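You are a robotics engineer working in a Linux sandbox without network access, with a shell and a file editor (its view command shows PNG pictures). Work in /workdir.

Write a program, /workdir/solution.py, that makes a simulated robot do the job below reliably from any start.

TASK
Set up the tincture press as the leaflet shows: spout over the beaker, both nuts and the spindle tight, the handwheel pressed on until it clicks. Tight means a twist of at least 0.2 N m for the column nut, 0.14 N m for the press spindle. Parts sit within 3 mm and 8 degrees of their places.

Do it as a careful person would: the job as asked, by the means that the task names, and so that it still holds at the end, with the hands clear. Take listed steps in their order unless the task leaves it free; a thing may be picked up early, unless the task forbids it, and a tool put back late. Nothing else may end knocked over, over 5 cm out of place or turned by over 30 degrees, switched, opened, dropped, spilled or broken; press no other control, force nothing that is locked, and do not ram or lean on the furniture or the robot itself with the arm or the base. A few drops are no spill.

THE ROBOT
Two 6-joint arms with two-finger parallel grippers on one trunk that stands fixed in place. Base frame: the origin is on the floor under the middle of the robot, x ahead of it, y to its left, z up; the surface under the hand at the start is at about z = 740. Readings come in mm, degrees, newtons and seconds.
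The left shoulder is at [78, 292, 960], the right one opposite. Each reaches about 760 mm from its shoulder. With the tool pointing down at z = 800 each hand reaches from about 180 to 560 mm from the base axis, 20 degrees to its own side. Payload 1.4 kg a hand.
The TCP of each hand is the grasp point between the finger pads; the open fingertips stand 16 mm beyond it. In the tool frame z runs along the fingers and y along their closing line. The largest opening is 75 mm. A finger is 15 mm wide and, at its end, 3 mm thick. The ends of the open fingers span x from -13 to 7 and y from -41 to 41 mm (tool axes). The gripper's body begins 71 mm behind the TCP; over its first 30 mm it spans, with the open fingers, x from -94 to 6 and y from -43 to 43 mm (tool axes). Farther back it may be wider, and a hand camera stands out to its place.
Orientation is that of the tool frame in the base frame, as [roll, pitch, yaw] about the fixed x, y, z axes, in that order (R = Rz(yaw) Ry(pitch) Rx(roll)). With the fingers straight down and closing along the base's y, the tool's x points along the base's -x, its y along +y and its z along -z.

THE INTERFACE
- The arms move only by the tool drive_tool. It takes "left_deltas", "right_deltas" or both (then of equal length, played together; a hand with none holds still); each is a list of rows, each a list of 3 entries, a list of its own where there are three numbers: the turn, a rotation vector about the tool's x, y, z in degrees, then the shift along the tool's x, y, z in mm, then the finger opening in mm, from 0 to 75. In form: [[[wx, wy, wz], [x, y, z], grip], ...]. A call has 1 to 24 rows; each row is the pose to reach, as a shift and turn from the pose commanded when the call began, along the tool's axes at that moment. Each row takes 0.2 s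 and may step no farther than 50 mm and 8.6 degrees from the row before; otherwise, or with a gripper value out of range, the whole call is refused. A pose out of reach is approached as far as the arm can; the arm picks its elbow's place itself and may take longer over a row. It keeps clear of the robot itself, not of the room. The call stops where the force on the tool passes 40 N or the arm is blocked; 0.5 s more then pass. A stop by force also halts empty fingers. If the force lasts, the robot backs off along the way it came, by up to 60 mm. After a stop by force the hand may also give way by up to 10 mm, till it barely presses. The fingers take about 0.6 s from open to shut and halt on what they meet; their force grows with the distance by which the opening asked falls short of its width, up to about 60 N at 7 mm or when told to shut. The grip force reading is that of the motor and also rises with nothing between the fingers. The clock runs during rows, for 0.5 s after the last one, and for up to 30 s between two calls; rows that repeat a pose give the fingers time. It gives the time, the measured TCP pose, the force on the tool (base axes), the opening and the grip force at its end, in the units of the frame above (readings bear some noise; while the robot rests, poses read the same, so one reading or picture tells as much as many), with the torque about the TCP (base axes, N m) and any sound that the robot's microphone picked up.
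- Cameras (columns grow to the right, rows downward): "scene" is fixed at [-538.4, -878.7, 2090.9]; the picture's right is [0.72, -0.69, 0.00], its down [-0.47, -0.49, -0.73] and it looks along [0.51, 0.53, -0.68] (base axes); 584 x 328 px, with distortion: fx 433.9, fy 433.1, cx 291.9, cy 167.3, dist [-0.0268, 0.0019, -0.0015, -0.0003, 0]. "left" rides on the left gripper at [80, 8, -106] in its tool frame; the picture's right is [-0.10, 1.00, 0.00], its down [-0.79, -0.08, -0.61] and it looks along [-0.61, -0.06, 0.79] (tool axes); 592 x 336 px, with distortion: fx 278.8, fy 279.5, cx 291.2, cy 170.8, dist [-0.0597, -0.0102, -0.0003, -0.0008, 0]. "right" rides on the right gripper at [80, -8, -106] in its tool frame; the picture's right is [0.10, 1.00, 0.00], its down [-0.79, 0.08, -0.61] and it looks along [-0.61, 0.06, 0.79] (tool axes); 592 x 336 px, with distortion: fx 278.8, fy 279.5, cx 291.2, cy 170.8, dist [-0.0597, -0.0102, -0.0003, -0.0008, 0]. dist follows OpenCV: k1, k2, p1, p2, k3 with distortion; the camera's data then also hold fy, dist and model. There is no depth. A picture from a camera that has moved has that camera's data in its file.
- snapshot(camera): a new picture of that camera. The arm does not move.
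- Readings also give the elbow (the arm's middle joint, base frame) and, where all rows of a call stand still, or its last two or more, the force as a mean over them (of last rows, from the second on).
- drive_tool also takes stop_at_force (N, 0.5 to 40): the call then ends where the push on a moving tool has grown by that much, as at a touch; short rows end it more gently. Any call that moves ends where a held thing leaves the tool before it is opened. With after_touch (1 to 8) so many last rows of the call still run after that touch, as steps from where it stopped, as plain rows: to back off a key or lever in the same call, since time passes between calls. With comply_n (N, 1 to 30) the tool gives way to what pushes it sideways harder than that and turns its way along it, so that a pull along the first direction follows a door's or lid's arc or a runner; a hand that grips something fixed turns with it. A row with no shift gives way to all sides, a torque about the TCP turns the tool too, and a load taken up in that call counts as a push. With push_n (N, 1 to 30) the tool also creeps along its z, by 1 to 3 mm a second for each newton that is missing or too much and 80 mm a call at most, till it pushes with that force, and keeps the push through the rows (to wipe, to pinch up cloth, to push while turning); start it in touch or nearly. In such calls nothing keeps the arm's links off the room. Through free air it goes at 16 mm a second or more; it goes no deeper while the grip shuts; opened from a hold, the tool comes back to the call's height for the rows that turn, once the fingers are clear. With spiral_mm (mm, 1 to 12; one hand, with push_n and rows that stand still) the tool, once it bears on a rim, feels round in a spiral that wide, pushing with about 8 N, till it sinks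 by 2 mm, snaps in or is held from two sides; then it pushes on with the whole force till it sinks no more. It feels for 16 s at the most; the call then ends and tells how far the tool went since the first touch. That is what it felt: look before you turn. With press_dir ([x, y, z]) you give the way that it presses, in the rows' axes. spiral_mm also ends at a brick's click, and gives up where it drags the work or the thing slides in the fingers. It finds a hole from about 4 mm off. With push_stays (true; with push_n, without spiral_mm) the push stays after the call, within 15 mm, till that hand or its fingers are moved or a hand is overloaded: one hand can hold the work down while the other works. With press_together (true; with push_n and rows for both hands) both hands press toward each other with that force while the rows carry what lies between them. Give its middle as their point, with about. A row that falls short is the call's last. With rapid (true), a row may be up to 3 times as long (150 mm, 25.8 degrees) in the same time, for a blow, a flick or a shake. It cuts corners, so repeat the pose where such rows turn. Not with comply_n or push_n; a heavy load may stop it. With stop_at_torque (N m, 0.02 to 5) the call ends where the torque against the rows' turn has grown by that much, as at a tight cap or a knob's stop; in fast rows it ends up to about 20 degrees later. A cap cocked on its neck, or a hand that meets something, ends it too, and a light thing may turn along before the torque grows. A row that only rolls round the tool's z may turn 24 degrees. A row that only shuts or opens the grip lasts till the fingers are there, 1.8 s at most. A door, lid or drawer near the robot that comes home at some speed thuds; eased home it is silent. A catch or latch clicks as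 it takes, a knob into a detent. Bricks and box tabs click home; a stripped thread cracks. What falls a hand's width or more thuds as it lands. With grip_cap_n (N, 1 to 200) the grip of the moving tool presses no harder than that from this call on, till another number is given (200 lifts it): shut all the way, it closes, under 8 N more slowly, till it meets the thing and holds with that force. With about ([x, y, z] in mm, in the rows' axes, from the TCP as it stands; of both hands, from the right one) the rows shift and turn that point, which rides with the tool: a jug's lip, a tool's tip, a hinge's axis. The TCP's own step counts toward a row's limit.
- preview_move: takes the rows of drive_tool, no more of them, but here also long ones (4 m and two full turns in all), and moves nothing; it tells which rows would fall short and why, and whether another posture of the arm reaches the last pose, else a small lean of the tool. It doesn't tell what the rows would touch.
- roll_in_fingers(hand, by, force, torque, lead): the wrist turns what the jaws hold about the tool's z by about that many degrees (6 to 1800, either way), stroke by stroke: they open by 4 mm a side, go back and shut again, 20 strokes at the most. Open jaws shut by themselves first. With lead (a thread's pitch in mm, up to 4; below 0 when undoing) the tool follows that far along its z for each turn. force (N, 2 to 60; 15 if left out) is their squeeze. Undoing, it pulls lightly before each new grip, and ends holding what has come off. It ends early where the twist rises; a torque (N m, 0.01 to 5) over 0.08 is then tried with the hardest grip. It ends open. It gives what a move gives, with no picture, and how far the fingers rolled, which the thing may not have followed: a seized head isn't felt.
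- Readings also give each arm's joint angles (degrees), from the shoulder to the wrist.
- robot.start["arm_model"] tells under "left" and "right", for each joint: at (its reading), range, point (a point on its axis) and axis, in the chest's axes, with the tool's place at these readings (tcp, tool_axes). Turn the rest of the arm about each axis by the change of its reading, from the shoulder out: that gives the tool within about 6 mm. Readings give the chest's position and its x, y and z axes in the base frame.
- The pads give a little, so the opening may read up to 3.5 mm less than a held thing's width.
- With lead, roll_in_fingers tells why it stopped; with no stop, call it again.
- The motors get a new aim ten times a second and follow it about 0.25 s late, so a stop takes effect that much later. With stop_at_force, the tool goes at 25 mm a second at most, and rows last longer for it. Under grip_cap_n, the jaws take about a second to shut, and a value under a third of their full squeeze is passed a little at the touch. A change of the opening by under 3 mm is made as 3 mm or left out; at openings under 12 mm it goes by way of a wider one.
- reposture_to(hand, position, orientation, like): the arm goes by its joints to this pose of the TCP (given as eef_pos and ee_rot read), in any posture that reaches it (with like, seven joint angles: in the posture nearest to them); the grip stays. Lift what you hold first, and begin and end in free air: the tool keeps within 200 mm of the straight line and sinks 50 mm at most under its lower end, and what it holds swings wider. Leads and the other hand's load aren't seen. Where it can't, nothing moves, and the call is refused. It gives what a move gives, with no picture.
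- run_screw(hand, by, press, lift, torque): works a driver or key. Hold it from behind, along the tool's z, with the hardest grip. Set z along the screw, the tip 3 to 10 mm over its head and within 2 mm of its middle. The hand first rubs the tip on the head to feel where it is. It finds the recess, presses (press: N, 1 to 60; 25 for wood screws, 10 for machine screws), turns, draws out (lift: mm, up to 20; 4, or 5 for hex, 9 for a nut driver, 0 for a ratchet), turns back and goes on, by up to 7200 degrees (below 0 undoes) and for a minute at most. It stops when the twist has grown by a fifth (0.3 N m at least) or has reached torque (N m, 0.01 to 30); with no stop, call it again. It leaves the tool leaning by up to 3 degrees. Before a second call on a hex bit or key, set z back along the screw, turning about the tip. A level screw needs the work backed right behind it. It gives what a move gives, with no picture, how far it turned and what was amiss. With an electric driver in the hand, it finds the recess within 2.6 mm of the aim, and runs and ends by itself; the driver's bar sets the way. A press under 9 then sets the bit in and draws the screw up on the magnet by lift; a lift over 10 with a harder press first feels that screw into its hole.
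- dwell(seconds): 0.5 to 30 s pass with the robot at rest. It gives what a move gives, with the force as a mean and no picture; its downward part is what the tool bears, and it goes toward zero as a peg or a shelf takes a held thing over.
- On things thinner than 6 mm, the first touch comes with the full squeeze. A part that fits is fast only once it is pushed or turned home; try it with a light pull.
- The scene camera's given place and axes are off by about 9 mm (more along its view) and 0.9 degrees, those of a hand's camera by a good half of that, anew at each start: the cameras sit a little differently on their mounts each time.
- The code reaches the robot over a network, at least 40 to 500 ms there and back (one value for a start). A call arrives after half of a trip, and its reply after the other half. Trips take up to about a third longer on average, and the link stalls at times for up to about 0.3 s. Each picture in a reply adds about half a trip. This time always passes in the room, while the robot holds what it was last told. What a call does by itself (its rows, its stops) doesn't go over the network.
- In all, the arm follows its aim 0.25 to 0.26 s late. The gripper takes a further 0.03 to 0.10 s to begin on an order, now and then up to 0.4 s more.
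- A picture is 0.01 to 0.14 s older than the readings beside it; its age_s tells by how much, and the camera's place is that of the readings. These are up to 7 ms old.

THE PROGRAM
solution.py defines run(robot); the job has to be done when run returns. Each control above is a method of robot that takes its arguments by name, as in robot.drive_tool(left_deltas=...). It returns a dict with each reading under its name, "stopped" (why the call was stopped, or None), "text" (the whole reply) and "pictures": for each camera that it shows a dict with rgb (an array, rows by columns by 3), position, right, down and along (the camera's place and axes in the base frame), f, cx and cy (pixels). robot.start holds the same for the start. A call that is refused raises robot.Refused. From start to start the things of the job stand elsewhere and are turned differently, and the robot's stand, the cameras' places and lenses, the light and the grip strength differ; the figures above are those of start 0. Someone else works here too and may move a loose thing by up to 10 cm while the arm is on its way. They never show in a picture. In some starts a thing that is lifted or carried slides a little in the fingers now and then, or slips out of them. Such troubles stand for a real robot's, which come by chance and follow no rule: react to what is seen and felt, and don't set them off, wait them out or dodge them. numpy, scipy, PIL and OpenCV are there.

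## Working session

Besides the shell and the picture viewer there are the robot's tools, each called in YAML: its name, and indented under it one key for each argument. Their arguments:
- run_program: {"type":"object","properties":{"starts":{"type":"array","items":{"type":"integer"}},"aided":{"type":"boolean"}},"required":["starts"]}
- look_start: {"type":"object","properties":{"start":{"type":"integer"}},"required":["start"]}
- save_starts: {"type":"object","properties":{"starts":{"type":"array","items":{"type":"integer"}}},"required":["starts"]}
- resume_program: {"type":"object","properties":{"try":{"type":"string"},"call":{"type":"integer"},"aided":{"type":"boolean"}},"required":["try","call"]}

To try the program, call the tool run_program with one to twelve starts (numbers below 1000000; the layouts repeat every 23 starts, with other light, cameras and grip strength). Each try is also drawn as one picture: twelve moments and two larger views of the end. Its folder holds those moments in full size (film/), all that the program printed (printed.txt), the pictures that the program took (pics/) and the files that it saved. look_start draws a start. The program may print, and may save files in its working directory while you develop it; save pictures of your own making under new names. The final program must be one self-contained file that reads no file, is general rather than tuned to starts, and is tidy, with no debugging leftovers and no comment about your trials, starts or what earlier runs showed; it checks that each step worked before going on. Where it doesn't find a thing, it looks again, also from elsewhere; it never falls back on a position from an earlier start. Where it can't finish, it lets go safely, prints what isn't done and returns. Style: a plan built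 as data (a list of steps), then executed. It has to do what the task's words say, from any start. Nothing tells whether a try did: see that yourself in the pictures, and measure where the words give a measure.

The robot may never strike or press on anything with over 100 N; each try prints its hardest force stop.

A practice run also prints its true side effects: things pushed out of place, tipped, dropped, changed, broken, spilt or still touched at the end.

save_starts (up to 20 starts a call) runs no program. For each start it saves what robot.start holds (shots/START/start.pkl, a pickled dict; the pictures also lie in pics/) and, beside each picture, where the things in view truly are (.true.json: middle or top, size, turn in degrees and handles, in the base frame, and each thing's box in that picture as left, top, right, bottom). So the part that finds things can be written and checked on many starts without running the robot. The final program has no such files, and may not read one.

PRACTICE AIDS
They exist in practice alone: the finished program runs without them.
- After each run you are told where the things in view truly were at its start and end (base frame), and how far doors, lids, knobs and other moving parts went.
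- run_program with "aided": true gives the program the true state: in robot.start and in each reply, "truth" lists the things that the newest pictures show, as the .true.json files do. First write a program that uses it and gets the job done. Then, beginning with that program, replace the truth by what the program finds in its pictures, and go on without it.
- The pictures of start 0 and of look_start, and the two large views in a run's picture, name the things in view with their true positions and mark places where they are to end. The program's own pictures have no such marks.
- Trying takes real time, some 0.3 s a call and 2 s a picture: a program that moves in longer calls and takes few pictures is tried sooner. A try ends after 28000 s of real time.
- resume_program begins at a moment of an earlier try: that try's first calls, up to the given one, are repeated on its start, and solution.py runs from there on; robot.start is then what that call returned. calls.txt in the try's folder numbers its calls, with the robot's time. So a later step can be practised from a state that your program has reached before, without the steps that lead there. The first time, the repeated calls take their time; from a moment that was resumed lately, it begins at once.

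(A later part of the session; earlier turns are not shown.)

```bash
cd /workdir; cat src/g_finding.py src/h_scout.py
```

```text
# ---------------------------------------------------------------- finding the parts

# Brightness, red against green and yellow against blue, as logarithms and compared with the table.
TONES = {"block": (-0.8, 0.51, 0.51), "plate": (-0.7, -0.58, -0.99), "herb": (-1.0, -0.19, 0.3),
         "wheel": (-1.35, -0.04, -0.15), "piston": (0.15, -0.04, -0.11), "base": (-1.0, 0.33, 0.3),
         "rest": (-0.5, 0.22, 0.35), "pan": (-0.2, -0.06, -0.18), "bar": (0.25, -0.06, -0.18),
         "basket": (-0.85, -0.01, -0.02), "nut": (-0.45, 0.24, 0.95), "spindle": (-0.1, -0.06, -0.16),
         "beaker": (-0.05, -0.1, -0.15)}
BRIGHT_STEEL = (0.0, -0.06, -0.16)  # the basket's wall where the light falls on it
LANDMARKS = ("block", "plate", "herb", "wheel", "piston", "rest")
# The yaws that a part's footprint tells apart, and the further turns that only its edges do.
YAWS = {"base": ((0, 30, 60, 90, 120, 150), span(180, 6)), "bar": (span(87, 6), (0, -3, 3)),
        "rest": (span(45, 15), (0, -7, 7)), "spindle": (span(85, 10), (0, -5, 5, 180, 175, 185)),
        "pan": ((0,), span(180, 10))}
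IN_REACH = np.min([reach_of(side, CELLS) for side in SIGN], 0) < 790


def from_above(view, height, others=()):
    """The picture's tones over the table's cells, as if all in it were at one height, and which cells it shows."""
    points = apply(inverse(view.camera()), np.dstack([CELLS, np.full(CELLS.shape[:2], TABLE + height)]))
    uv = view.project(points)
    tones = np.log(view.sample(uv) + 8) @ np.array([[1 / 3, 1, 0.5], [1 / 3, -1, 0.5], [1 / 3, 0, -1]], np.float32)
    pieces = [apply(thing.pose, np.vstack(solid.skin())) for thing in others for solid in thing.shape.solids]
    tall = cv2.erode(view.depths([piece for piece in pieces if piece[:, 2].max() > TABLE + 45]), np.ones((9, 9), np.uint8))
    ahead = (points[..., 2] > 40) & (norm(points) < 800)
    return tones, ahead & view.shows(uv, points[..., 2]) & (points[..., 2] < tall[view.index(uv)] + 30)


def table_tone(views):
    """The commonest tone where the table is bound to be."""
    middle = (np.abs(CELLS[..., 0] - 430) < 190) & (np.abs(CELLS[..., 1]) < 450)
    return np.median(np.vstack([tones[shown & middle] for tones, shown in (from_above(v, 0) for v in views)]), 0)


@functools.lru_cache(maxsize=None)
def footprint(kind, yaw, tumble):
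    """Masks of the cells that a part covers, and of those just around it."""
    shape = SHAPES[kind]
    steps = span(1.1 * shape.radius + 20, CELL)
    body = np.zeros((len(steps), len(steps)), np.uint8)
    for solid in shape.solids[:3 if kind == "spindle" else 1]:
        points = 0.85 * apply(lying(kind, 0, 0, yaw, tumble), np.vstack(solid.skin()))[:, 1::-1]
        cv2.fillConvexPoly(body, cv2.convexHull((16 * (points - steps[0]) / CELL).astype(np.int32)), 1, shift=4)
    apart = CELL * cv2.distanceTransform(1 - body, cv2.DIST_L2, 3) - 0.15 * shape.high[1]
    return [(mask / mask.sum()).astype(np.float32) for mask in (body, (apart > 5) & (apart < 18))]


def colour_fit(views, kind, yaws, tumble, others):
    """For each yaw and cell: how much it looks like a part of that colour with bare table around it."""
    tone, height = np.array(TONES[kind]), 0.6 * SHAPES[kind].solids[0].corners()[:, 2].max()
    if on_its_side(tumble):
        height = Thing(kind, lying(kind, 0, 0, 0, tumble)).middle[2] - TABLE
        tone = np.array(BRIGHT_STEEL) if kind == "basket" else tone
    layers = np.zeros((3, *CELLS.shape[:2]), np.float32)
    for view in views:
        tones, shown = from_above(view, height, others)
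        shown = shown * (300 / np.maximum(norm(CELLS - view.camera()[:2, 3]), 300)) ** 2
        alike, bare, shaded = (np.exp(-0.5 * np.square((tones - view.arm.table_tone - mean) / spread).sum(-1))
                               for mean, spread in ((tone, [0.45, 0.035, 0.045] + np.abs(tone) * [0, 0.2, 0.22]),
                                                    (0, (0.35, 0.04, 0.05)), (0, (0.7, 0.045, 0.06))))
        layers += shown * np.array([np.ones(bare.shape), np.maximum(alike - bare, 0), shaded])

    def share(layer, mask):
        return cv2.filter2D(layer / np.maximum(layers[0], 0.3), -1, mask) / np.maximum(
            cv2.filter2D(np.minimum(layers[0] / 0.3, 1), -1, mask), 0.7)

    return np.array([share(layers[1], body) * share(layers[2], around) ** 2
                     for body, around in (footprint(kind, yaw, tumble) for yaw in yaws)])


def edge_fit(views, thing, others):
    """How well a thing's outline meets edges at best when it is shifted over the table, and its pose there."""
    reach = 8 + 0.15 * thing.shape.radius + 0.3 * min(thing.shape.height, 70)
    shifts = grid(*[span(reach, max(reach / 9, 2))] * 2).astype(np.float32)
    total, count, T = 0.0, 0.0, thing.pose
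    for view in views:
        points, directions, looks = view.outline(thing, others)
        if len(points) >= 14:
            every = 1 + len(points) // 90
            uv, normals, moves = view.linearise(inverse(view.camera()), apply(T, points[::every]),
                                                directions[::every] @ T[:3, :3].T)
            weight = len(points) * norm(moves).mean() ** 2
            tried = uv + np.tensordot(shifts, moves[:, :2], (1, 1))
            total += weight * view.edge_score(tried, normals, looks[::every], 2.0).mean(1)
            count += weight
    return (total.max() / count, shifted(T, np.r_[shifts[total.argmax()], 0])) if count else (0.0, T)


def sightings(views, kind, tumble, allowed, others=(), most=4):
    """Scores and poses of what may be a part of that kind among the allowed cells, the best first."""
    yaws, turns = YAWS.get(kind, ((0, 45, 90, 135), span(174, 12)) if on_its_side(tumble) else ((0,), (0,)))
    maps = colour_fit(views, kind, yaws, tumble, others)
    colour, found = maps.max(0) * allowed, []
    floor = max(0.03, 0.3 * colour.max())
    while len(found) < most and colour.max() > floor:
        cell = best_of(-colour)
        yaw = yaws[maps[(slice(None), *cell)].argmax()]
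        edges, T = max((edge_fit(views, Thing(kind, lying(kind, *CELLS[cell], yaw + turn, tumble)), others)
                        for turn in turns), key=lambda fit: fit[0])
        found.append((colour[cell] * (edges / 0.3) ** 2, T))
        colour[norm(CELLS - CELLS[cell]) < 15 + SHAPES[kind].radius] = 0
    return sorted(found, key=lambda entry: -entry[0])


def line_up(belief, views, kinds, together):
    """Learns the arms' errors roughly, from boldly coloured parts that several pictures show."""
    seen = [(score, view, Thing(kind, T)) for kind in kinds for view in views
            for score, T in sightings([view], kind, 0, IN_REACH, most=2) if score > 0.25]
    seen.sort(key=lambda entry: -entry[0])
    pixels = np.array([view.pixels(thing.middle) for _, view, thing in seen])
    marks = [next(k for k, (_, _, first) in enumerate(seen)
                  if first.kind == thing.kind and norm(first.middle - thing.middle) < together) for _, _, thing in seen]
    firsts, marks = np.unique(marks, return_inverse=True)
    places = np.array([seen[k][2].middle for k in firsts])
    arms = list(dict.fromkeys(view.arm for view in views))
    roots = [np.linalg.cholesky(offset_prior(arm.side)) for arm in arms]

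    def misses(x):
        for arm, root, error in zip(arms, roots, x[:12].reshape(2, 6)):
            arm.offset = root @ error
        points = (places + np.c_[x[12:].reshape(-1, 2), np.zeros(len(places))])[marks]
        shown = {view: view.pixels(points) for view in views}
        return np.array([shown[view][k] for k, (_, view, _) in enumerate(seen)]) - pixels

    x = np.zeros(12 + 2 * len(places))
    for doubt in (40, 15, 5, 3):
        weights = 0.5 / np.hypot(1, norm(misses(x)) / doubt) ** 2
        x = least_squares(lambda x: np.r_[(misses(x) * weights[:, None]).ravel(), x[:12], x[12:] / 200], x).x
    misses(x)
    for arm in arms:
        belief.reset(arm, 0.2 * offset_prior(arm.side))


def try_on(belief, views, thing, T, facing):
    """Matches a part to the nearest pictures, beginning at the pose T, and notes how well they bear it out."""
    alike = likenesses(thing.kind, T)
    belief.lay(thing, alike[(alike[:, :3, 0] @ facing).argmax()], 6)
    weights = np.array([len(view.outline(thing, belief.things)[0]) / norm(view.camera()[:3, 3] - thing.middle) ** 3
                        for view in views])
    order = np.argsort(-weights)[:4]
    supports = [belief.match(views[k], thing, 0.4) for k in order]
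    if thing.kind == "pan":
        belief.find_spout([views[k] for k in order], thing, 180, bearing(facing) - yaw_of(thing.pose))
        supports = [belief.match(views[k], thing, 0.4) for k in order]
    thing.support = supports @ weights[order] / (weights[order].sum() + 1e-12)


def pick_out(belief, views, thing, allowed):
    """Looks for a part among the allowed cells. Puts it where one place stands out; else lists the likely ones."""
    others, was = [other for other in belief.things if other is not thing], replace(thing)
    for other in others:
        if other.parent is None:
            allowed = allowed & (apart_from(other.skin) > 6)
    before, found = belief.saved(thing), []
    tries = [(score * (1 if tumble == was.tumble else 0.75), T)
             for tumble in (TUMBLES[thing.kind] if thing.fell else [thing.tumble])
             for score, T in sightings(views, thing.kind, tumble, allowed, others)[:3] if score > 0.03]
    for score, T in tries + [(0.0, was.pose)] * (thing in belief.things):
        try_on(belief, views, thing, T, was.pose[:3, 0])
        if thing.tumble == was.tumble and norm(thing.middle - was.middle) < 15:
            score = 2.5 * max(score, 0.055 * (thing.support > 0.55))
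        if on_map(allowed, thing.middle) or score > 0.13:
            found.append((score * thing.support ** 2, thing.middle, belief.saved(thing), score * thing.support))
        belief.restore(before)
    found.sort(key=lambda entry: -entry[0])
    rivals = [entry for entry in found if norm(entry[1] - found[0][1]) > 40]
    least, lead = (0.085, 2.5) if len(views) < 13 else (0.04, 1.6)
    if found and found[0][3] > least and (thing.kind == "nut" or not rivals or found[0][0] > lead * rivals[0][0]):
        belief.restore(found[0][2])
        return True, []
    return False, [entry[1] for entry in found[:1] + rivals]


# ---------------------------------------------------------------- looking and getting about

# Pairs of hand poses (x, y, yaw, pitch) from which the two cameras see all of the table between them.
LOOKOUTS = (((337, 460, -30, 0), (337, -140, -30, 0)), ((380, 300, -35, 3), (380, -380, -60, 8)),
            ((330, 380, -5, 12), (340, -330, -28, 12)), ((260, 330, 10, 0), (280, -340, 0, 0)),
            ((337, 140, 25, 0), (337, -460, 30, 0)))
SEARCH_POINTS = grid([290.0, 470, 650], span(500, 200), [TABLE + 10])


class Scout:
    """Keeps track of where things are, and takes the arms past them."""

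    def __init__(self, robot):
        self.belief, self.link = Belief(), Link(robot)
        self.arms = [Arm(self.link, side, self.belief) for side in SIGN]
        self.things, self.room = self.belief.things, Room(self.belief.things, self.arms)
        self.arms[0].other, self.arms[1].other = self.arms[::-1]
        self.parts = [Thing(kind, pose()) for kind in TONES for _ in range(2 if kind == "nut" else 1)]
        self.base, self.views = self.part("base"), []

    def part(self, kind):
        return next(thing for thing in self.parts if thing.kind == kind)

    def see(self, arms, *wanted, guesses=None):
        """Takes pictures and updates the wanted things, then whatever else shows well. Guesses are for the last."""
        self.views = [arm.look() for arm in arms]
        for thing in self.things:
            thing.support = 0.0
        for view in self.views:
            for thing in dict.fromkeys(wanted):
                tried = guesses if thing is wanted[-1] and thing.support < 0.4 else None
                view.supports[thing] = self.belief.match(view, thing, 0.4, tried)
                thing.support = max(thing.support, view.supports[thing])
            for thing in self.things:
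                if thing not in wanted and norm(thing.middle - view.camera()[:3, 3]) < 420:
                    thing.support = max(thing.support, self.belief.match(view, thing, 0.65, tries=1))
        if wanted and wanted[-1].kind == "pan" and wanted[-1].support >= 0.4:
            self.belief.find_spout(self.views, wanted[-1], 25)
        return all(thing.support >= 0.4 for thing in wanted)

    def elbow_room(self, arm):
        return self.room.margins(arm, arm.stance.true_joints()[None], arm.opening)[0]

    def travel(self, arm, goal, opening=None):
        """Takes the arm to a pose or a posture along a free path."""
        q = solve(arm.side, goal) if goal.ndim == 2 else goal
        if arm.slack(q) < -5:
            raise Setback("a pose is out of reach")
        if opening is not None and opening < arm.opening - 10 and self.elbow_room(arm) > 25:
            arm.jaws(opening, 3)
        path = self.room.route(arm, q, max(opening or 0, arm.opening))
        arm.droop = 0.6 * arm.droop
        rows = arm.led(arm.pace(path - arm.offset - arm.stance.play, *((25, 6) if arm.held else ())))
        grips = np.where(np.arange(len(rows) + 1) < len(rows) // 2, arm.grip, arm.grip if opening is None else opening)
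        arm.run(rows + rows[-1:], grips, free=True)

    def park(self, arm, facing=None):
        """Takes the arm up and aside, out of the other one's way; if asked, with its camera towards a point."""
        angles = SIGN[arm.side] * np.array([20.0, 45, 70, 0])
        places = shoulder(arm.side) + 200 * heading(angles) + 70 * UP
        yaws = angles if facing is None else np.clip(bearing(facing - places), angles - 80, angles + 80)
        q = solve(arm.side, hand_pose(places, yaws, 10))
        q = q[np.minimum(self.room.margins(arm, q, 75), 30).argmax()]
        if norm(q - arm.joints) > 15:
            self.travel(arm, q)

    def make_way(self, arm, facing=None):
        """Parks the other arm; where this one bars its way, this one first."""
        try:
            self.park(arm.other, facing)
        except Barred:
            self.park(arm)
            self.park(arm.other, facing)

    def reaches(self, arm, q, opening):
        """Takes the arm to a posture that it can do without. Tells whether it got there."""
        try:
            if q is not None and norm(q - arm.joints) > 5:
                self.travel(arm, q, opening)
        except Barred:
            return False
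        return q is not None

    def withdraw(self, arm, distance):
        """Draws the hand back from what it is near, as far as the arm's reach allows."""
        shares = np.array([0.2, 0.4, 0.7, 1])
        hands = np.array([backed_off(arm.pose, distance * shares[:, None], climb) for climb in (0.5, 0, 1.5, 50)])
        q = solve(arm.side, hands)
        gaps = np.where(arm.slack(q) > -2, self.room.clearances(arm.side, q, arm.opening)[..., 2:].min(-1), -np.inf)
        merit = np.minimum.accumulate(np.minimum(gaps, 2), 1) + 12 * shares - 0.3 * np.arange(len(hands))[:, None]
        if np.isfinite(merit.max()):
            return arm.glide(hands[best_of(-merit)], speed=10)
        rows = arm.led(arm.pace(np.array([arm.joints, arm.joints - [0, distance / 7, 0, 0, 0, 0]]), 10))
        arm.run(rows + rows[-1:])

    def survey(self):
        """Looks over the table, learns the cameras' places and the arms' errors, and finds the parts."""
        for arm in self.arms:
            x, y, z = arm.pose[:3, 3]
            arm.regain(solve(arm.side, hand_pose([x, y, max(z, 995)], 0, 8 if z < 1010 else 15)))
        views = []
        for pair in LOOKOUTS:
            goals = [solve(arm.side, hand_pose([x, y, 1000], yaw, pitch)) for arm, (x, y, yaw, pitch) in zip(self.arms, pair)]
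            drive({arm: (arm.pace(np.array([arm.aim, q])) + [q], 75) for arm, q in zip(self.arms, goals)})
            views += [arm.look() for arm in self.arms]
        for k, arm in enumerate(self.arms):
            arm.mount.local = find_mount(views[k::2], arm.nominal)
            for view, beside in zip(views[k::2], views[1 - k::2]):
                view.cover_robot(beside.stance)
            arm.table_tone = table_tone(views[k::2])
        line_up(self.belief, views, LANDMARKS, 110)
        line_up(self.belief, views, LANDMARKS + ("nut",), 35)
        with self.belief.recalling(views):
            unclear = [thing for thing in self.parts if not pick_out(self.belief, views, thing, IN_REACH)[0]]
        for arm in self.arms:
            self.belief.loosen(arm, np.full(6, 0.3))
        for thing in unclear:
            if self.base in self.things:
                self.room.mark_free()
            self.search(thing, views, IN_REACH)
        if self.base not in self.things:
            raise Setback("the base is nowhere to be seen")
        self.room.mark_free()

    def search(self, thing, views, allowed):
        """Looks for a part in some pictures, then more closely at likely places, then all over the table."""
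        views, examined, last_seen = list(views), [], thing.middle if thing in self.things else np.zeros(3)
        everywhere = list(SEARCH_POINTS[np.argsort(norm(SEARCH_POINTS - last_seen))])
        while True:
            with self.belief.recalling(views):
                found, likely = pick_out(self.belief, views, thing, allowed if len(examined) < 2 else IN_REACH)
            if found:
                return True
            points = [point for point in likely[:2] + [last_seen] * (thing in self.things) + everywhere
                      if all(norm(point - other) > 70 for other in examined)]
            if not points or len(examined) > 16:
                return False
            examined.append(points[0])
            views += self.examine(points[0], 230 + 1.2 * thing.shape.radius)

    def examine(self, point, distance, *wanted, guesses=None):
        """A picture of a point from above, if an arm can get one."""
        for arm in sorted(self.arms, key=lambda arm: reach_of(arm.side, point)):
            if arm.held is None and reach_of(arm.side, point) < 800:
                self.make_way(arm)
                q = self.room.vantage(arm, 75, point + grid([-25, 25], [-25, 25], [0]), [35, 52, 66],
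                                      distance * np.array([1, 1.2, 1.5]))
                if self.reaches(arm, q, 75):
                    self.see([arm], *wanted, guesses=guesses)
                    return self.views
        return []

    def confirm(self, arm, thing):
        """Looks whether a part, and those beside it, still lie where they did. Tells whether all of them do."""
        before, stance = thing.pose, arm.stance
        if thing.parent is not None:
            self.belief.loosen(thing, LOOSE)
            upright = pose(rot_z(yaw_of(thing.local)), thing.local[:3, 3])
            self.see([arm], self.base, thing, guesses=[thing.local, *tipped(upright, 0)])
            return thing.support >= 0.4
        self.belief.unsettle(thing, 4)
        self.see([arm])
        view, unmoved = self.views[0], True
        for other in self.room.standing(thing):
            whole = len(other.shape.outline(apply(inverse(other.pose), view.camera()[:3, 3]))[0])
            if (other.support < 0.35 and norm(other.middle - thing.middle) < 200
                    and len(view.outline(other, self.things)[0]) > 0.45 * whole):
                was = other.middle
                pick_out(self.belief, [view], other, norm(CELLS - was[:2]) < 130)
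                unmoved &= norm(other.middle - was) < 15
        if not self.search(thing, [view], norm(CELLS - thing.middle[:2]) < 130):
            raise Setback(f"the {thing.kind} is nowhere to be seen")
        return unmoved and arm.stance is stance and row_length(before, thing.pose, 15, 15) < 1
```

```bash
cd /workdir; cat src/k_plan.py; sed -n 1,110p src/f_planning.py
```

```text
# ---------------------------------------------------------------- the plan

@dataclass
class Step:
    says: str
    action: object
    arguments: tuple = ()
    needed: bool = True


def make_plan():
    """The leaflet's steps in their order."""
    beaker = Seat("beaker", "base", 20, 4, slack=2.5, at=BEAKER_RING)
    pan = Seat("pan", "base", 62, 6, marks=((0, 0, 0), (0, -45, 0)), aim=1.4)
    plate = Seat("plate", "pan", 3, 7, slack=2.8)
    basket = Seat("basket", "plate", 0, 11)
    herb = Seat("herb", "basket", 10, 60, halt=35, slack=4, aim=2)
    piston = Seat("piston", "basket", 58, 12, slack=3)
    block = Seat("block", "piston", 25, 5, slack=3)
    bar = Seat("bar", "base", COLUMN_TOP, 27.5, marks=((-72, 0, 0), (72, 0, 0)), reach=380)
    nuts = [Seat("nut", "base", 196.3, 8.7, halt=8, slack=3, at=at, reach=390, pitch=1.25, twist=0.3)
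            for at in COLUMNS]
    spindle = Seat("spindle", "bar", -15, 37, halt=20, slack=4, reach=340, pitch=5, twist=0.22)
    wheel = Seat("wheel", "spindle", 73, 12, slack=5.5, reach=360)
    return [
        Step("find the parts", Fitter.survey),
        Step("draw the base near", Fitter.place_base, ([beaker, pan, plate, basket, herb, piston, block],), needed=False),
        Step("stand the beaker in the brass ring", Fitter.stack, (beaker,)),
        Step("set the drip pan in the steel ring, its spout over the beaker", Fitter.stack, (pan,)),
        Step("lay the drain plate on the pan's pin", Fitter.stack, (plate,)),
        Step("stand the basket round the plate", Fitter.stack, (basket,)),
        Step("put the herb bundle in the basket", Fitter.stack, (herb,)),
        Step("put the piston in the basket", Fitter.stack, (piston,)),
        Step("set the pressure block on the piston", Fitter.stack, (block,)),
        Step("draw the base nearer", Fitter.place_base, ([bar, *nuts, spindle, wheel],), needed=False),
        Step("lay the crossbar on the columns", Fitter.stack, (bar,)),
        Step("tighten the first column nut", Fitter.screw_on, (nuts[0],)),
        Step("tighten the second column nut", Fitter.screw_on, (nuts[1],)),
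        Step("screw the spindle in tight", Fitter.screw_on, (spindle,)),
        Step("press the handwheel on until it clicks", Fitter.press_on, (wheel,)),
        Step("take the hands clear", Fitter.clear_off),
    ]


def succeeds(action, *arguments):
    try:
        action(*arguments)
    except Exception as setback:
        print("Setback:", setback)
        return False
    return True


def carry_out(fitter, step):
    """Does a step; after a setback, frees the hands and goes about it a little differently."""
    for fitter.whim in (0.0, 0.5, 1.0, 1.5, 2.0)[:5 if step.needed else 3]:
        if succeeds(step.action, fitter, *step.arguments):
            return True
        any(succeeds(fitter.recover) for _ in range(3))
    return False


def run(robot):
    fitter, plan = Fitter(robot), make_plan()
    for number, step in enumerate(plan):
        if not carry_out(fitter, step) and step.needed:
            for arm in fitter.arms:
                succeeds(fitter.lower_and_let_go, arm)
            succeeds(fitter.clear_off)
            print("Not done:", "; ".join(left.says for left in plan[number:-1] if left.needed))
            return
    print("The press is set up.")


# ---------------------------------------------------------------- grips

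ANY_TURN = np.arange(0, 360, 7.5)
PAD = np.array([[7.0, 0, -10], [7, 0, 16], [-8, 0, 16], [-29, 0, -10]])
PITCHES = np.arange(-20.0, 61, 5)
CAMERA = np.array([80.0, 8, -106])
HOVER = 22.0


def pinch(tip_height, rise, pitches=PITCHES, at=(0.0, 0.0), yaw=0.0):
    """Hand poses with the tips at a height and the pads' middle, `rise` higher, on a vertical line."""
    hands = hand_pose(np.zeros(3), 0, pitches)
    rim = apply(hands, np.vstack([np.linspace(a, b, 60) for a, b in zip(PAD, np.roll(PAD, 1, 0))]))
    lowest = rim[..., 2].min(1)
    across = np.ma.masked_where(np.abs(rim[..., 2] - lowest[:, None] - rise) > 0.5, rim[..., 0])
    places = np.c_[-(across.min(1) + across.max(1)).data / 2, 0 * lowest, tip_height - lowest]
    return pose(rot_z(yaw), [*at, 0]) @ shifted(hands, places)


def pokes(point, yaws, pitches, rolls):
    """Hand poses that rest the tips of the shut fingers on a point."""
    yaw, pitch, roll = grid(yaws, pitches, rolls).T
    hands = hand_pose(np.zeros(3), yaw, pitch) @ pose(rot_z(roll))
    tips = apply(hands, grid([-8.0, 7], [-3, 3], [16]))
    low = tips[..., 2] < tips[..., 2].min(1, keepdims=True) + 0.5
    return shifted(hands, point - (tips * low[..., None]).sum(1) / low.sum(1, keepdims=True))


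def backed_off(T, by, climb=0.5):
    """Hand poses drawn back and up, so that what was between the fingers stays in view."""
    return shifted(T, by * unit(climb * UP - T[..., :3, 2]))


@dataclass
class Handling:
    """How a kind of part is held: hand poses in its frame, and the turns that leave it looking the same."""
    grips: np.ndarray
    width: float
    force: float = 30.0
    weight: float = 0.4
    turns: tuple = tuple(ANY_TURN)
    gap: float = 20.0
    release: float = 10.0

    def fits(self, opening):
        """Whether jaws that have shut to this opening can be holding the part."""
        return max(self.width - 5.5, 1.5) < opening < self.width + 3.5

    def coming(self, thing):
        """The opening with which the jaws come to the part; on the press they have less room."""
        return min(75, self.width + (max(self.release, 6) if isinstance(thing.parent, Thing) else self.gap))

    @property
    def loose(self):
        return min(75, self.width + self.release)

    @property
    def spins(self):
        return pose(rot_z(np.array(self.turns, float)))


HANDLING = {
    "beaker": Handling(pinch(18, 8), 40, force=15),
    "pan": Handling(np.vstack([pinch(7, 7, PITCHES[::2], 37.3 * heading(a)[:2], a + way)
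                               for a in range(-45, 226, 15) for way in (90, -90) if heading(a + way)[1] > -0.3]),
                    3.5, turns=(0,), release=11),
    "plate": Handling(pinch(3.5, 3.5), 53, gap=18, release=2.5),
    "basket": Handling(pinch(45, 8), 58, force=20, gap=17),
    "herb": Handling(pinch(28, 6), 48, force=6, weight=0.2),
    "piston": Handling(pinch(15, 6), 21.6),
    "block": Handling(pinch(6, 8), 44),
    "bar": Handling(pinch(3, 7), 30, force=60, weight=2.5, turns=(0, 180)),
    "nut": Handling(pinch(3, 6), 28, force=60, weight=0.5, release=12),
    "spindle": Handling(np.vstack([hand_pose(67.5 * UP, yaw, way * np.arange(30.0, 141, 7.5)) @ pose(p=[2, 0, -8])
                                   for yaw, way in ((0, 1), (180, -1))]), 26, force=60, weight=1.1, release=12),
    "wheel": Handling(pinch(5, 7), 57, force=60, gap=18),
}


def likenesses(kind, T):
    """The poses in which a part looks as it does in T."""
    return T @ HANDLING[kind].spins if kind in HANDLING and not on_its_side(tilt_of(T)) else T[None]


def fallen_grips(kind, tumble):
    """Hand poses in the frame of a part that has fallen over, from which the wrist can turn it back."""
    T = raised(lying(kind, 0, 0, 0, tumble), -TABLE)
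    points = apply(T, np.outer([1, 1.4], SHAPES[kind].solids[0].corners().mean(0)))
    pitches = np.r_[-40.0:-10:5, 45:71:5]
    return inverse(T) @ np.vstack([pinch(max(z - 7, 3), 7, pitches, (x, 0), yaw) for x, _, z in points for yaw in (0, 180)])


# ---------------------------------------------------------------- the table from above

CELL = 4.0
CELLS = grid(np.arange(130, 860, CELL), span(860, CELL)).reshape(-1, len(span(860, CELL)), 2)


def reach_of(side, points):
    return norm(points[..., :2] - shoulder(side)[:2])


def apart_from(points):
    """A map of the cells' distances from the convex hull of some points; inside it they are negative."""
    mask = np.zeros(CELLS.shape[:2], np.uint8)
    corners = (points[:, :2] - CELLS[0, 0])[:, ::-1] / CELL
    cv2.fillConvexPoly(mask, cv2.convexHull((16 * corners).astype(np.int32)), 1, shift=4)
    return CELL * (cv2.distanceTransform(1 - mask, cv2.DIST_L2, 5) - cv2.distanceTransform(mask, cv2.DIST_L2, 5))
```

```bash
cd /workdir; sed -n 95,250p src/b_shapes.py; cat tmp/ed.py; cat dev/nt.sh
```

```text
@dataclass
class Ring:
    """A circle drawn on a part: the edge of a hole, or the middle of a wire or a stripe."""
    r: float
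    z: float
    at: tuple = (0.0, 0.0)
    look: int = EDGE
    near_half: bool = False

    def edges(self, eye, step):
        points, directions = circle(self.r, self.z, self.at, min(step / (1 + (self.look == STRIPE)), self.r / 3))
        seen = ((points[:, :2] - self.at) * (eye - points)[:, :2]).sum(1) > (0 if self.near_half else -np.inf)
        return [(points[seen], directions[seen])]


@dataclass
class Line:
    a: tuple
    b: tuple
    look: int = EDGE

    def edges(self, eye, step):
        return [segment(self.a, self.b, step)]


class Shape:
    def __init__(self, *pieces, step=3.0):
        self.pieces, self.step = pieces, step
        self.solids = [p for p in pieces if isinstance(p, (Drum, Box))]
        corners = np.vstack([p.corners() for p in self.solids])
        self.low, self.high = corners.min(0), corners.max(0)
        self.middle = (self.low + self.high) / 2
        self.radius = norm(self.high - self.low) / 2
        self.height = self.high[2]
        self.skin = np.vstack([points for solid in self.solids for points in solid.skin()])

    def outline(self, eye):
        """Points on the edges as seen from `eye`, their directions, and their looks."""
        found = [(p, d, np.full(len(p), piece.look)) for piece in self.pieces for p, d in piece.edges(eye, self.step)]
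        return tuple(np.concatenate(column) for column in zip(*found))

    def hides(self, eye, points):
        rays = eye - points
        rays[np.abs(rays) < 1e-6] = 1e-6
        near = 1 / norm(rays)
        return np.any([solid.hides(points, rays, near) for solid in self.solids], axis=0)

    def distance(self, points):
        return np.min([solid.distance(points) for solid in self.solids], axis=0)


PEDESTAL = (0.0, 22.0)
BEAKER_RING = (0.0, -45.5)
COLUMNS = ((72.0, 22.0), (-72.0, 22.0))
BOARD_TOP, PEDESTAL_TOP, COLUMN_TOP, STUD_TOP = 18.0, 64.0, 178.5, 205.0
SPOUT = Shape(Box((-7, -62, 5), (7, -38, 6.5), False), Line((-6.3, -61.8, 5.7), (6.3, -61.8, 5.7), WIRE),
              *[line for x in (-6.3, 6.3) for line in (
                  Line((x, -38, 13.8), (x, -61.8, 13.8), WIRE), Line((x, -61.8, 13.8), (x, -61.8, 5), WIRE),
                  Line((1.1 * x, -38, 5), (1.1 * x, -61.8, 5)))], step=2.0)

SHAPES = {
    "base": Shape(Box((-100, -78, 0), (100, 78, BOARD_TOP)), Drum(42, BOARD_TOP, PEDESTAL_TOP, "bs", PEDESTAL),
                  Ring(40.5, 65.6, PEDESTAL, WIRE), Ring(23.1, 19.9, BEAKER_RING, WIRE),
                  *[piece for at in COLUMNS for piece in (
                      Drum(12.4, BOARD_TOP, 23.7, "t", at), Drum(7.7, 26, COLUMN_TOP, "ts", at),
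                      Drum(3.9, COLUMN_TOP, STUD_TOP, "ts", at))], step=4.0),
    "beaker": Shape(Drum(20, 0, 39.6, "bs", hollow=True), Ring(19.9, 33.8, look=STRIPE), step=2.5),
    "pan": Shape(Drum(38, 0, 22, "s", hollow=True), Ring(38, 0, near_half=True), Ring(36.7, 1.6),
                 Ring(37.4, 21.6, look=WIRE), *SPOUT.pieces, step=2.5),
    "plate": Shape(Drum(26.3, 0.3, 10, "tb"), Ring(3.8, 9.7)),
    "basket": Shape(Drum(29, 0, 70, "bs", hollow=True), Ring(28.4, 70, look=WIRE)),
    "herb": Shape(Drum(23.9, 6, 42, "s"), Drum(19.5, 0, 48), Ring(23.9, 6, near_half=True),
                  Ring(24.3, 24, look=WIRE, near_half=True)),
    "piston": Shape(Drum(26.4, 0, 12), Drum(10.8, 12, 29.5, "ts")),
    "block": Shape(Drum(22, 0, 24), Ring(7.6, 24)),
    "bar": Shape(Box((-88, -15, 0), (88, 15, 17.8)), Drum(13.8, 17.8, 22, "tb"), Ring(8.2, 22),
                 Ring(4.3, 17.8, (72, 0)), Ring(4.3, 17.8, (-72, 0))),
    "nut": Shape(Drum(13.9, 4, 14), Drum(8.5, 0, 4, ""), Ring(4.0, 14), step=2.0),
    "spindle": Shape(Drum(5.7, 0, 23.4, "bs"), Drum(6.3, 23.4, 60.7, "s"), Drum(12.8, 60.7, 74.3),
                     Drum(3.9, 74.3, 85.2, "ts"), step=2.0),
    "wheel": Shape(Drum(28.5, 5.8, 18), Drum(12, 0, 5.8, "")),
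    "rest": Shape(Box((-32, -32, 0), (32, 32, 34)), Ring(7, 34)),
}


# By which angles a part may be turned over where it lies. The first is how it should lie, the others follow a fall.
TUMBLES = {**dict.fromkeys(SHAPES, (0,)), **dict.fromkeys(("basket", "herb"), (0, 90)),
           **dict.fromkeys(("beaker", "block", "nut", "wheel"), (0, 90, 180)), "spindle": (83.3,)}


def lying(kind, x, y, yaw=0.0, tumble=None):
    """The pose of a part that lies on the table by itself."""
    shape, tumble = SHAPES[kind], TUMBLES[kind][0] if tumble is None else tumble
    R = rot_y(-tumble) @ rot_z(180 * (tumble > 0))
    return on_table(x, y, yaw) @ pose(R, [-R[0] @ shape.middle, 0, -(shape.skin @ R[2]).min() * (tumble > 0)])


def on_its_side(tumble):
    return 45 < tumble < 135


# Straight edges of the left gripper's fingers with the jaws shut; the right one is its mirror image.
FINGER_EDGES = np.array([
    [-8.36, -0.12, 13.25, -43.27, -1.68, -27.13], [7.11, -2.64, 12.95, 6.61, -7.1, -9.8],
    [7.1, -8.47, -15.53, 6.92, -22.85, -49.58], [3.0, -24.25, -62.44, -10.0, -24.28, -62.4],
    [-7.64, 0.12, 12.42, -36.09, 1.47, -20.13], [7.04, 3.04, 13.08, 6.91, 6.75, -7.13],
    [7.08, 7.59, -12.45, 6.64, 20.31, -41.87], [5.44, 24.47, -50.0, 4.77, 25.06, -63.89]])
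FINGER_DARK_SIDE = np.array([1, -1, -1, -1, -1, 1, 1, 1])
FINGER_HULLS = (
    [[7, 0, 16], [-8, 0, 16], [7, 3, 16], [7, 7, -10], [-29, 0, -10], [-29, 4, -10]],
    [[7, 7, -10], [7, 0, -10], [-29, 0, -10], [7, 24, -47], [6, 25, -66], [-62, 0, -42], [-56, 25, -56],
     [-62, 0, -66], [6, 0, -66]],
    [[-62, 0, -42], [-95, 0, -53], [-95, 0, -66], [-95, 25, -66], [-95, 25, -56], [-56, 25, -56], [-56, 25, -66]])


def gripper_hulls(side, opening):
    """Convex pieces of the gripper, in the tool's frame."""
    half = opening / 2
    hulls = [(np.array(hull, float) + [0, half, 0]) * [1, way, 1] for hull in FINGER_HULLS for way in (1, -1)]
    hulls.append(grid([-10, 7], [half - 33, half + 20], [-76, -65]) * [1, SIGN[side], 1])
    hulls.append(grid([-94, 6], [-43, 43], [-92, -75]))
    return hulls


@functools.lru_cache(maxsize=None)
def gripper_balls(side, opening):
    """The gripper as balls (x, y, z, radius in the tool's frame), with a margin that grows away from the tips."""
    points = np.vstack([np.linspace(a, b, 2 + int(norm(a - b) / 5)) for hull in gripper_hulls(side, opening)[:6]
                        for a, b in itertools.combinations(hull, 2)])
    cells = np.floor(points / np.where(points[:, 2:] > -12, [6, 3, 6], [13, 9, 13]))
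    points = points[np.unique(cells, axis=0, return_index=True)[1]]
    fingers = np.c_[points, np.interp(-points[:, 2], [0, 60], [0, 6])]
    rails = np.c_[grid(np.linspace(-84, -4, 4), [-32, 0, 32], [-80]), np.full(12, 21)]
    return np.vstack([fingers, rails, [[-44, 0, -112, 42], [-44, 0, -140, 42], [-44, 0, -170, 46], [5, 0, -120, 20],
                                       [30, 0, -120, 20], [56, 0, -120, 20], [84, 8 * SIGN[side], -117, 32]]])


def wrist_motor(side, points, axes):
    """Points in the motor that stands out from the wrist, and in its bracket."""
    out, up = SIGN[side] * axes[..., 4, :], (points[..., 3, :] - points[..., 4, :]) / WRIST
    return np.stack([points[..., 4, :] + a * out + b * up for a, b in ((35, 0), (62, 0), (55, 40))], -2)


def arm_balls(side, q, opening):
    """Middles and radii of balls that cover an arm, for each of the postures."""
    points, axes, tool = chain(side, q)
    hand = gripper_balls(side, round(opening))
    links = [np.linspace(points[..., k, :], points[..., k + 1, :], n, axis=-2) for k, n in ((1, 6), (2, 7), (3, 2))]
    radii = np.r_[0, np.full(5, 60), np.full(7, 52), np.full(2, 48), np.full(3, 39), hand[:, 3]]
    return np.concatenate(links + [wrist_motor(side, points, axes), apply(tool, hand[:, :3])], -2), radii


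BODY = Shape(Box((-80, -450, 850), (162, 450, 895)), Box((-80, -450, TABLE), (140, 450, 850)),
             Box((-200, -110, 895), (60, 110, 2000)),
             *[Drum(58, 895, 1050, at=shoulder(side)[:2]) for side in SIGN])
import sys,glob
def sub(path,old,new,count=1):
    if '/' not in path:path=glob.glob(f'/workdir/src/{path}*.py')[0][9:]
    s=open('/workdir/'+path).read()
    if s.count(old)<1:print('MISSING in',path,':',old[:70]);return
    if s.count(old)>1 and count==1:print('AMBIGUOUS in',path,':',old[:70]);return
    open('/workdir/'+path,'w').write(s.replace(old,new))
def cut(path,a,b,new):
    "replace from the start of a up to (not including) b"
    if '/' not in path:path=glob.glob(f'/workdir/src/{path}*.py')[0][9:]
    s=open('/workdir/'+path).read()
    if s.count(a)!=1:print('BAD START in',path,s.count(a),a[:70]);return
    i=s.index(a);j=len(s) if b is None else s.index(b,i+1)
    open('/workdir/'+path,'w').write(s[:i]+new+s[j:])
# usage: nt.sh RUN START FROM TO [all]; notes between two call numbers
awk -v a=$3 -v b=$4 '$1>=a && $1<=b' runs/$1_start$2/notes.txt | { if [ -z "$5" ]; then grep -v " see \|  search \|> search\|let_go"; else cat; fi; } | sed 's/^ *\([0-9]*\) *[0-9]* /\1 /;s/  */ /g;s/\[ /[/g;s/\.\]/]/g;s/\. / /g' | cut -c1-${C:-170}
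```

```bash
cd /workdir; sed -n 110,321p src/f_planning.py
```

```text
    return CELL * (cv2.distanceTransform(1 - mask, cv2.DIST_L2, 5) - cv2.distanceTransform(mask, cv2.DIST_L2, 5))


def on_map(values, points):
    cells = np.clip((points[..., :2] - CELLS[0, 0]) / CELL + 0.5, 0, np.array(values.shape) - 1).astype(int)
    return values[cells[..., 0], cells[..., 1]]


def foot_of(thing):
    """Points of the thing's own frame that outline it from above."""
    return thing.shape.skin[thing.shape.skin[:, 2] < (16 if thing.kind in ("base", "bar") else 100)]


def drawn(shape, T, point, by):
    """The pose of a part that trails behind one of its points when that is drawn over the table."""
    at = apply(T, point)
    lever = (at - apply(T, shape.middle)) * [1, 1, 0]
    turn = np.cross(lever, by)[..., 2] / ((0.75 * shape.radius) ** 2 + norm(lever) ** 2)
    return shifted(turned(T, np.degrees(turn), at), by)


# ---------------------------------------------------------------- free postures and paths

# Turns of the shoulder and the elbow that lift the hand.
LIFTS = ((-8, 4), (-12, 0), (-18, 10), (-22, 0), (0, -14), (-12, -14), (-32, 22), (-35, 5), (-55, 30), (-55, 10),
         (-25, -20), (-75, 40))


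class Room:
    """Judges postures and paths by their distance from the things, the table and the robot itself."""

    def __init__(self, things, arms):
        self.things, self.arms = things, {arm.side: arm for arm in arms}
        self.beyond, self.off_table = np.zeros((200, 200)), None

    def mark_free(self):
        """The table surely reaches as far as the parts; unknown furniture may stand anywhere but before them."""
        self.off_table = apart_from(np.vstack([thing.skin for thing in self.things]))
        unknown = np.ones((200, 200), np.uint8)
        for thing in self.things:
            for side in SIGN if abs(thing.position[1]) < 150 else ["left" if thing.position[1] > 0 else "right"]:
                corners = np.vstack([thing.skin[:, :2], shoulder(side)[:2], [0, 0]])
                cv2.fillConvexPoly(unknown, cv2.convexHull((corners[:, ::-1] / 10 + [100, 50]).astype(np.int32)), 0)
        self.beyond = 10 * cv2.distanceTransform(unknown, cv2.DIST_L2, 3)

    def outside(self, points):
        cells = np.clip(points[..., :2] / 10 + [50, 100], 0, 199).astype(int)
        return self.beyond[cells[..., 0], cells[..., 1]]

    def standing(self, but):
        return [thing for thing in self.things if thing.parent is None and thing is not but]

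    @staticmethod
    def gaps(points, radii, shape, T):
        """Per posture, the least distance of the balls from a shape."""
        near = norm(points - apply(T, shape.middle)) - radii < shape.radius + 40
        found = np.full(near.shape, 40.0)
        found[near] = shape.distance(apply(inverse(T), points[near])) - np.broadcast_to(radii, near.shape)[near]
        return found.min(-1)

    def clearances(self, side, q, opening, skip=(), load=None):
        """Per posture: the distances from the table, from unknown furniture, the body and each thing."""
        points, radii = arm_balls(side, q, opening)
        if load is not None:
            points = np.concatenate([points, apply(forward(side, q), load)], -2)
            radii = np.r_[radii, np.zeros(len(load))]
        points, height = points.astype(np.float32), points[..., 2] - radii - TABLE
        room = np.maximum(70 + 0.45 * height - self.outside(points) - radii, height - 280)
        body = self.gaps(points[..., 8:, :], (radii + np.where(radii > 34, 14, 8))[8:], BODY, pose())
        return np.stack([height.min(-1), room.min(-1), body]
                        + [self.gaps(points, radii, thing.shape, thing.pose)
                           for thing in self.things if thing not in skip and not isinstance(thing.parent, Arm)], -1)

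    def awkwardness(self, side, *stages):
        """How near each candidate comes to the limits of the arm. A stage holds one hand pose for each."""
        postures = [solve(side, hands) for hands in stages]
        least = np.min([self.arms[side].slack(q) for q in postures], 0)
        return np.where(least > 4, 3 * np.exp(-least.clip(0) / 6) + ((postures[0][..., 4] - 90) / 70) ** 2, np.inf)

    def costs(self, side, stages, opening, skip=()):
        """Adds to the candidates' awkwardness how near they come to the things. A grip once taken may graze them."""
        costs = self.awkwardness(side, *stages)
        graze = 4 * any(isinstance(thing.parent, Arm) for thing in skip)
        flat, open_ones = costs.reshape(-1), np.flatnonzero(np.isfinite(costs))
        for part in np.array_split(open_ones, 1 + len(open_ones) // 300) if len(open_ones) else ():
            gaps = np.min([self.clearances(side, solve(side, hands.reshape(-1, 4, 4)[part]), opening, skip)
                           for hands in stages], 0)
            flat[part] += 2 * np.exp(-np.maximum(gaps[:, 2:], 0) / 6).sum(1) + np.maximum(-gaps[:, 1], 0) / 15
            overlap = 0.5 - np.minimum(gaps[:, 0] + 2 * graze, gaps[:, 2:].min(1))
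            flat[part] += np.where(overlap > graze, np.inf, 1.5 * overlap.clip(0))
        return flat.reshape(costs.shape)

    def table_costs(self, side, thing, places, grips):
        """For each place and grip: taking the thing up or setting it down."""
        hands = places[..., None, :, :] @ grips
        return self.costs(side, (hands, raised(hands, 20), backed_off(hands, 35), backed_off(hands, 70)),
                          HANDLING[thing.kind].coming(thing), [thing])

    def seat_costs(self, side, thing, seats, grips, entry):
        """For each seat and grip: lowering the thing, in view from `entry` above it, and drawing the hand back."""
        hands = seats[:, None] @ grips
        costs = self.costs(side, (hands, raised(hands, entry + HOVER), backed_off(hands, 15), backed_off(hands, 30)),
                           HANDLING[thing.kind].loose, [thing])
        eyes = apply(raised(hands, entry + 4), CAMERA * [1, SIGN[side], 1]).reshape(-1, 3)
        hidden = self.hidden(eyes, np.tile(raised(seats[0], entry + 4)[:3, 3], (len(eyes), 1)), thing)
        return costs + 1.5 * hidden.reshape(costs.shape) + ((180 - tilt_of(hands)) / 70) ** 2

    def hidden(self, eyes, points, but=None):
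        """Which of the points a thing hides from the eyes."""
        frames = [(thing.shape, inverse(thing.pose)) for thing in self.things if thing is not but]
        return np.any([shape.hides(apply(T, eyes), apply(T, points)) for shape, T in frames], 0)

    def sweeps(self, side, thing, T, grips, sink, rise, longest):
        """For each grip: the cost of the best stroke round the upright thing at T, its first yaw and its last."""
        handling = HANDLING[thing.kind]
        hands = (T @ handling.spins)[:, None] @ grips
        turning = self.costs(side, [hands, raised(hands, -sink)], handling.loose, [thing])
        coming = self.costs(side, [raised(hands, rise), backed_off(hands, 15), backed_off(hands, 32)],
                            handling.loose, [thing])
        free = turning < np.minimum(turning.min(0) + 2, 9)
        steps = np.cumprod([np.roll(free, k, 0) for k in range(1 + int(longest / 7.5))], 0).sum(0) - 1
        costs = np.where(steps > 3, (turning + coming) / 2 + 25 / np.maximum(steps, 1), np.inf)
        first, each = costs.argmin(0), np.arange(len(grips))
        return costs[first, each], ANY_TURN[first], ANY_TURN[first] - 7.5 * steps[first, each]

    def stops(self, thing, keep_off=(), tumble=None):
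        """Poses in which a part could wait on the table, per spot and yaw, and what the crowding there costs."""
        gaps = np.min([*keep_off, *(apart_from(other.skin) for other in self.standing(thing))], 0)
        spots = CELLS[::5, ::5][((gaps > 15) & (self.off_table < -15))[::5, ::5]]
        places = shifted(lying(thing.kind, 0, 0, ANY_TURN[::2], tumble), np.c_[spots, np.zeros(len(spots))][:, None])
        feet = apply(places, foot_of(thing)[::2])
        gap = on_map(gaps, feet).min(-1)
        crowding = np.where((gap > 8) & (on_map(self.off_table, feet).max(-1) < 10), np.exp(-gap.clip(0) / 20), np.inf)
        left, right = (np.abs(reach_of(side, spots) - 330).clip(70) for side in SIGN)
        costs, chosen = np.minimum(crowding, 1.5).mean(1) * 200, []
        for far in (np.maximum(left, right), left, right) * 3:
            if np.isfinite(costs.min(initial=np.inf)):
                chosen.append((costs + far).argmin())
                costs[norm(spots - spots[chosen[-1]]) < 50] = np.inf
        return places[chosen], crowding[chosen]

    def margins(self, arm, q, opening):
        load = None if arm.held is None else apply(arm.held.local, arm.held.shape.skin)
        gaps = self.clearances(arm.side, q, opening, load=load)
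        gaps[:, 1] += 40
        own, radii = arm_balls(arm.side, q, opening)
        other, other_radii = arm_balls(arm.other.side, arm.other.stance.true_joints(), arm.other.opening)
        big, other_big = radii > 5, other_radii > 5
        apart = norm(own[:, big, None] - other[other_big]) - radii[big, None] - other_radii[other_big]
        return np.minimum(gaps.min(1), apart.min((1, 2)) - 50)

    def vantage(self, arm, opening, points, elevations, distances, crosswise=False):
        """A posture from which the arm's camera sees the points; if asked, from another side than the other one's."""
        target, other = points.mean(0), arm.other
        azimuth, elevation, distance, aside, below = grid(np.arange(0, 360, 15.0), elevations, distances,
                                                          [-24, 0, 24], [12, 20]).T
        eyes = target + distance[:, None] * (rot_z(azimuth) @ rot_y(-elevation))[..., 0]
        hands = hand_pose(np.zeros(3), azimuth + 180 + aside, 52 - elevation + below)
        q = solve(arm.side, shifted(hands, eyes - apply(hands, arm.mount.local[:3, 3])))
        across = np.abs(heading(azimuth - bearing(apply(other.pose, other.mount.local[:3, 3]) - target))[:, 1])
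        costs = (distance / 250 / (0.3 + (across if crosswise else 1)) + np.abs(elevation - elevations[1]) / 80
                 + np.exp(-arm.slack(q) / 6) + norm(q - arm.joints) / 600)
        order = [k for k in np.argsort(costs) if arm.slack(q[k]) > 5][:400]
        balls, radii = arm_balls(other.side, other.stance.true_joints(), other.opening)
        best = (np.inf, None)
        for k in order:
            if costs[k] < best[0] and self.margins(arm, q[k][None], opening)[0] > 25:
                rays = unit(eyes[k] - points)[:, None]
                to_balls = balls - points[:, None]
                along = np.clip((to_balls * rays).sum(-1), 0, distance[k])
                hidden = (norm(to_balls - along[..., None] * rays) < 0.8 * radii + 3).any(1)
                hidden |= self.hidden(eyes[k], points + 16 * rays[:, 0])
                best = min(best, (costs[k] + 3 * hidden.mean(), k))
        return None if best[1] is None else q[best[1]]

    @staticmethod
    def clear_of(side, q):
        """A posture, and others with the hand lifted or drawn back from it."""
        T = forward(side, q)
        lifted = q + [[0, a, b, -a - b, 0, 0] for a, b in LIFTS]
        back = solve(side, np.array([backed_off(T, by, climb) for by in (70, 140) for climb in (0, 0.5, 1.5)]))
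        return np.vstack([q, np.clip(np.vstack([lifted, back]), LOW + 3, HIGH - 3)])

    def route(self, arm, goal, opening):
        """The shortest of some paths through the joints' space that keeps clear of everything."""
        start = arm.stance.true_joints()
        ends = forward(arm.side, np.array([start, goal]))[:, :3, 3]
        at_ends = np.minimum(self.margins(arm, np.array([start, goal]), opening), 30)
        nodes = [self.clear_of(arm.side, q) for q in (start, goal)]

        @functools.lru_cache(maxsize=None)
        def shortfall(a, b):
            qa, qb = nodes[a[0]][a[1]], nodes[b[0]][b[1]]
            q = np.linspace(qa, qb, 2 + int(np.abs(qb - qa).max() / 2.5))
            wanted = np.minimum((at_ends + 0.2 * norm(forward(arm.side, q)[:, None, :3, 3] - ends)).min(1), 33) - 4
            return ((wanted - self.margins(arm, q, opening)) / (9 + 0.35 * wanted.clip(0))).max()

        def waypoints(path):
            return [nodes[end][k] for end, k in path]

        def flaw(path):
            worst = 0.0
            for leg in (0, 2, 1):
                worst = max(worst, shortfall(path[leg], path[leg + 1]) if worst < 1 else 0)
            return worst

        paths = [((0, 0), (0, a), (1, b), (1, 0)) for a in range(len(nodes[0])) for b in range(len(nodes[1]))]
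        paths.sort(key=lambda path: norm(np.diff(waypoints(path), axis=0)).sum())
        best = next((path for path in paths if flaw(path) <= 0), None) or min(paths, key=flaw)
        if flaw(best) >= 1:
            raise Barred("no free path")
        return np.array(waypoints(best))
```

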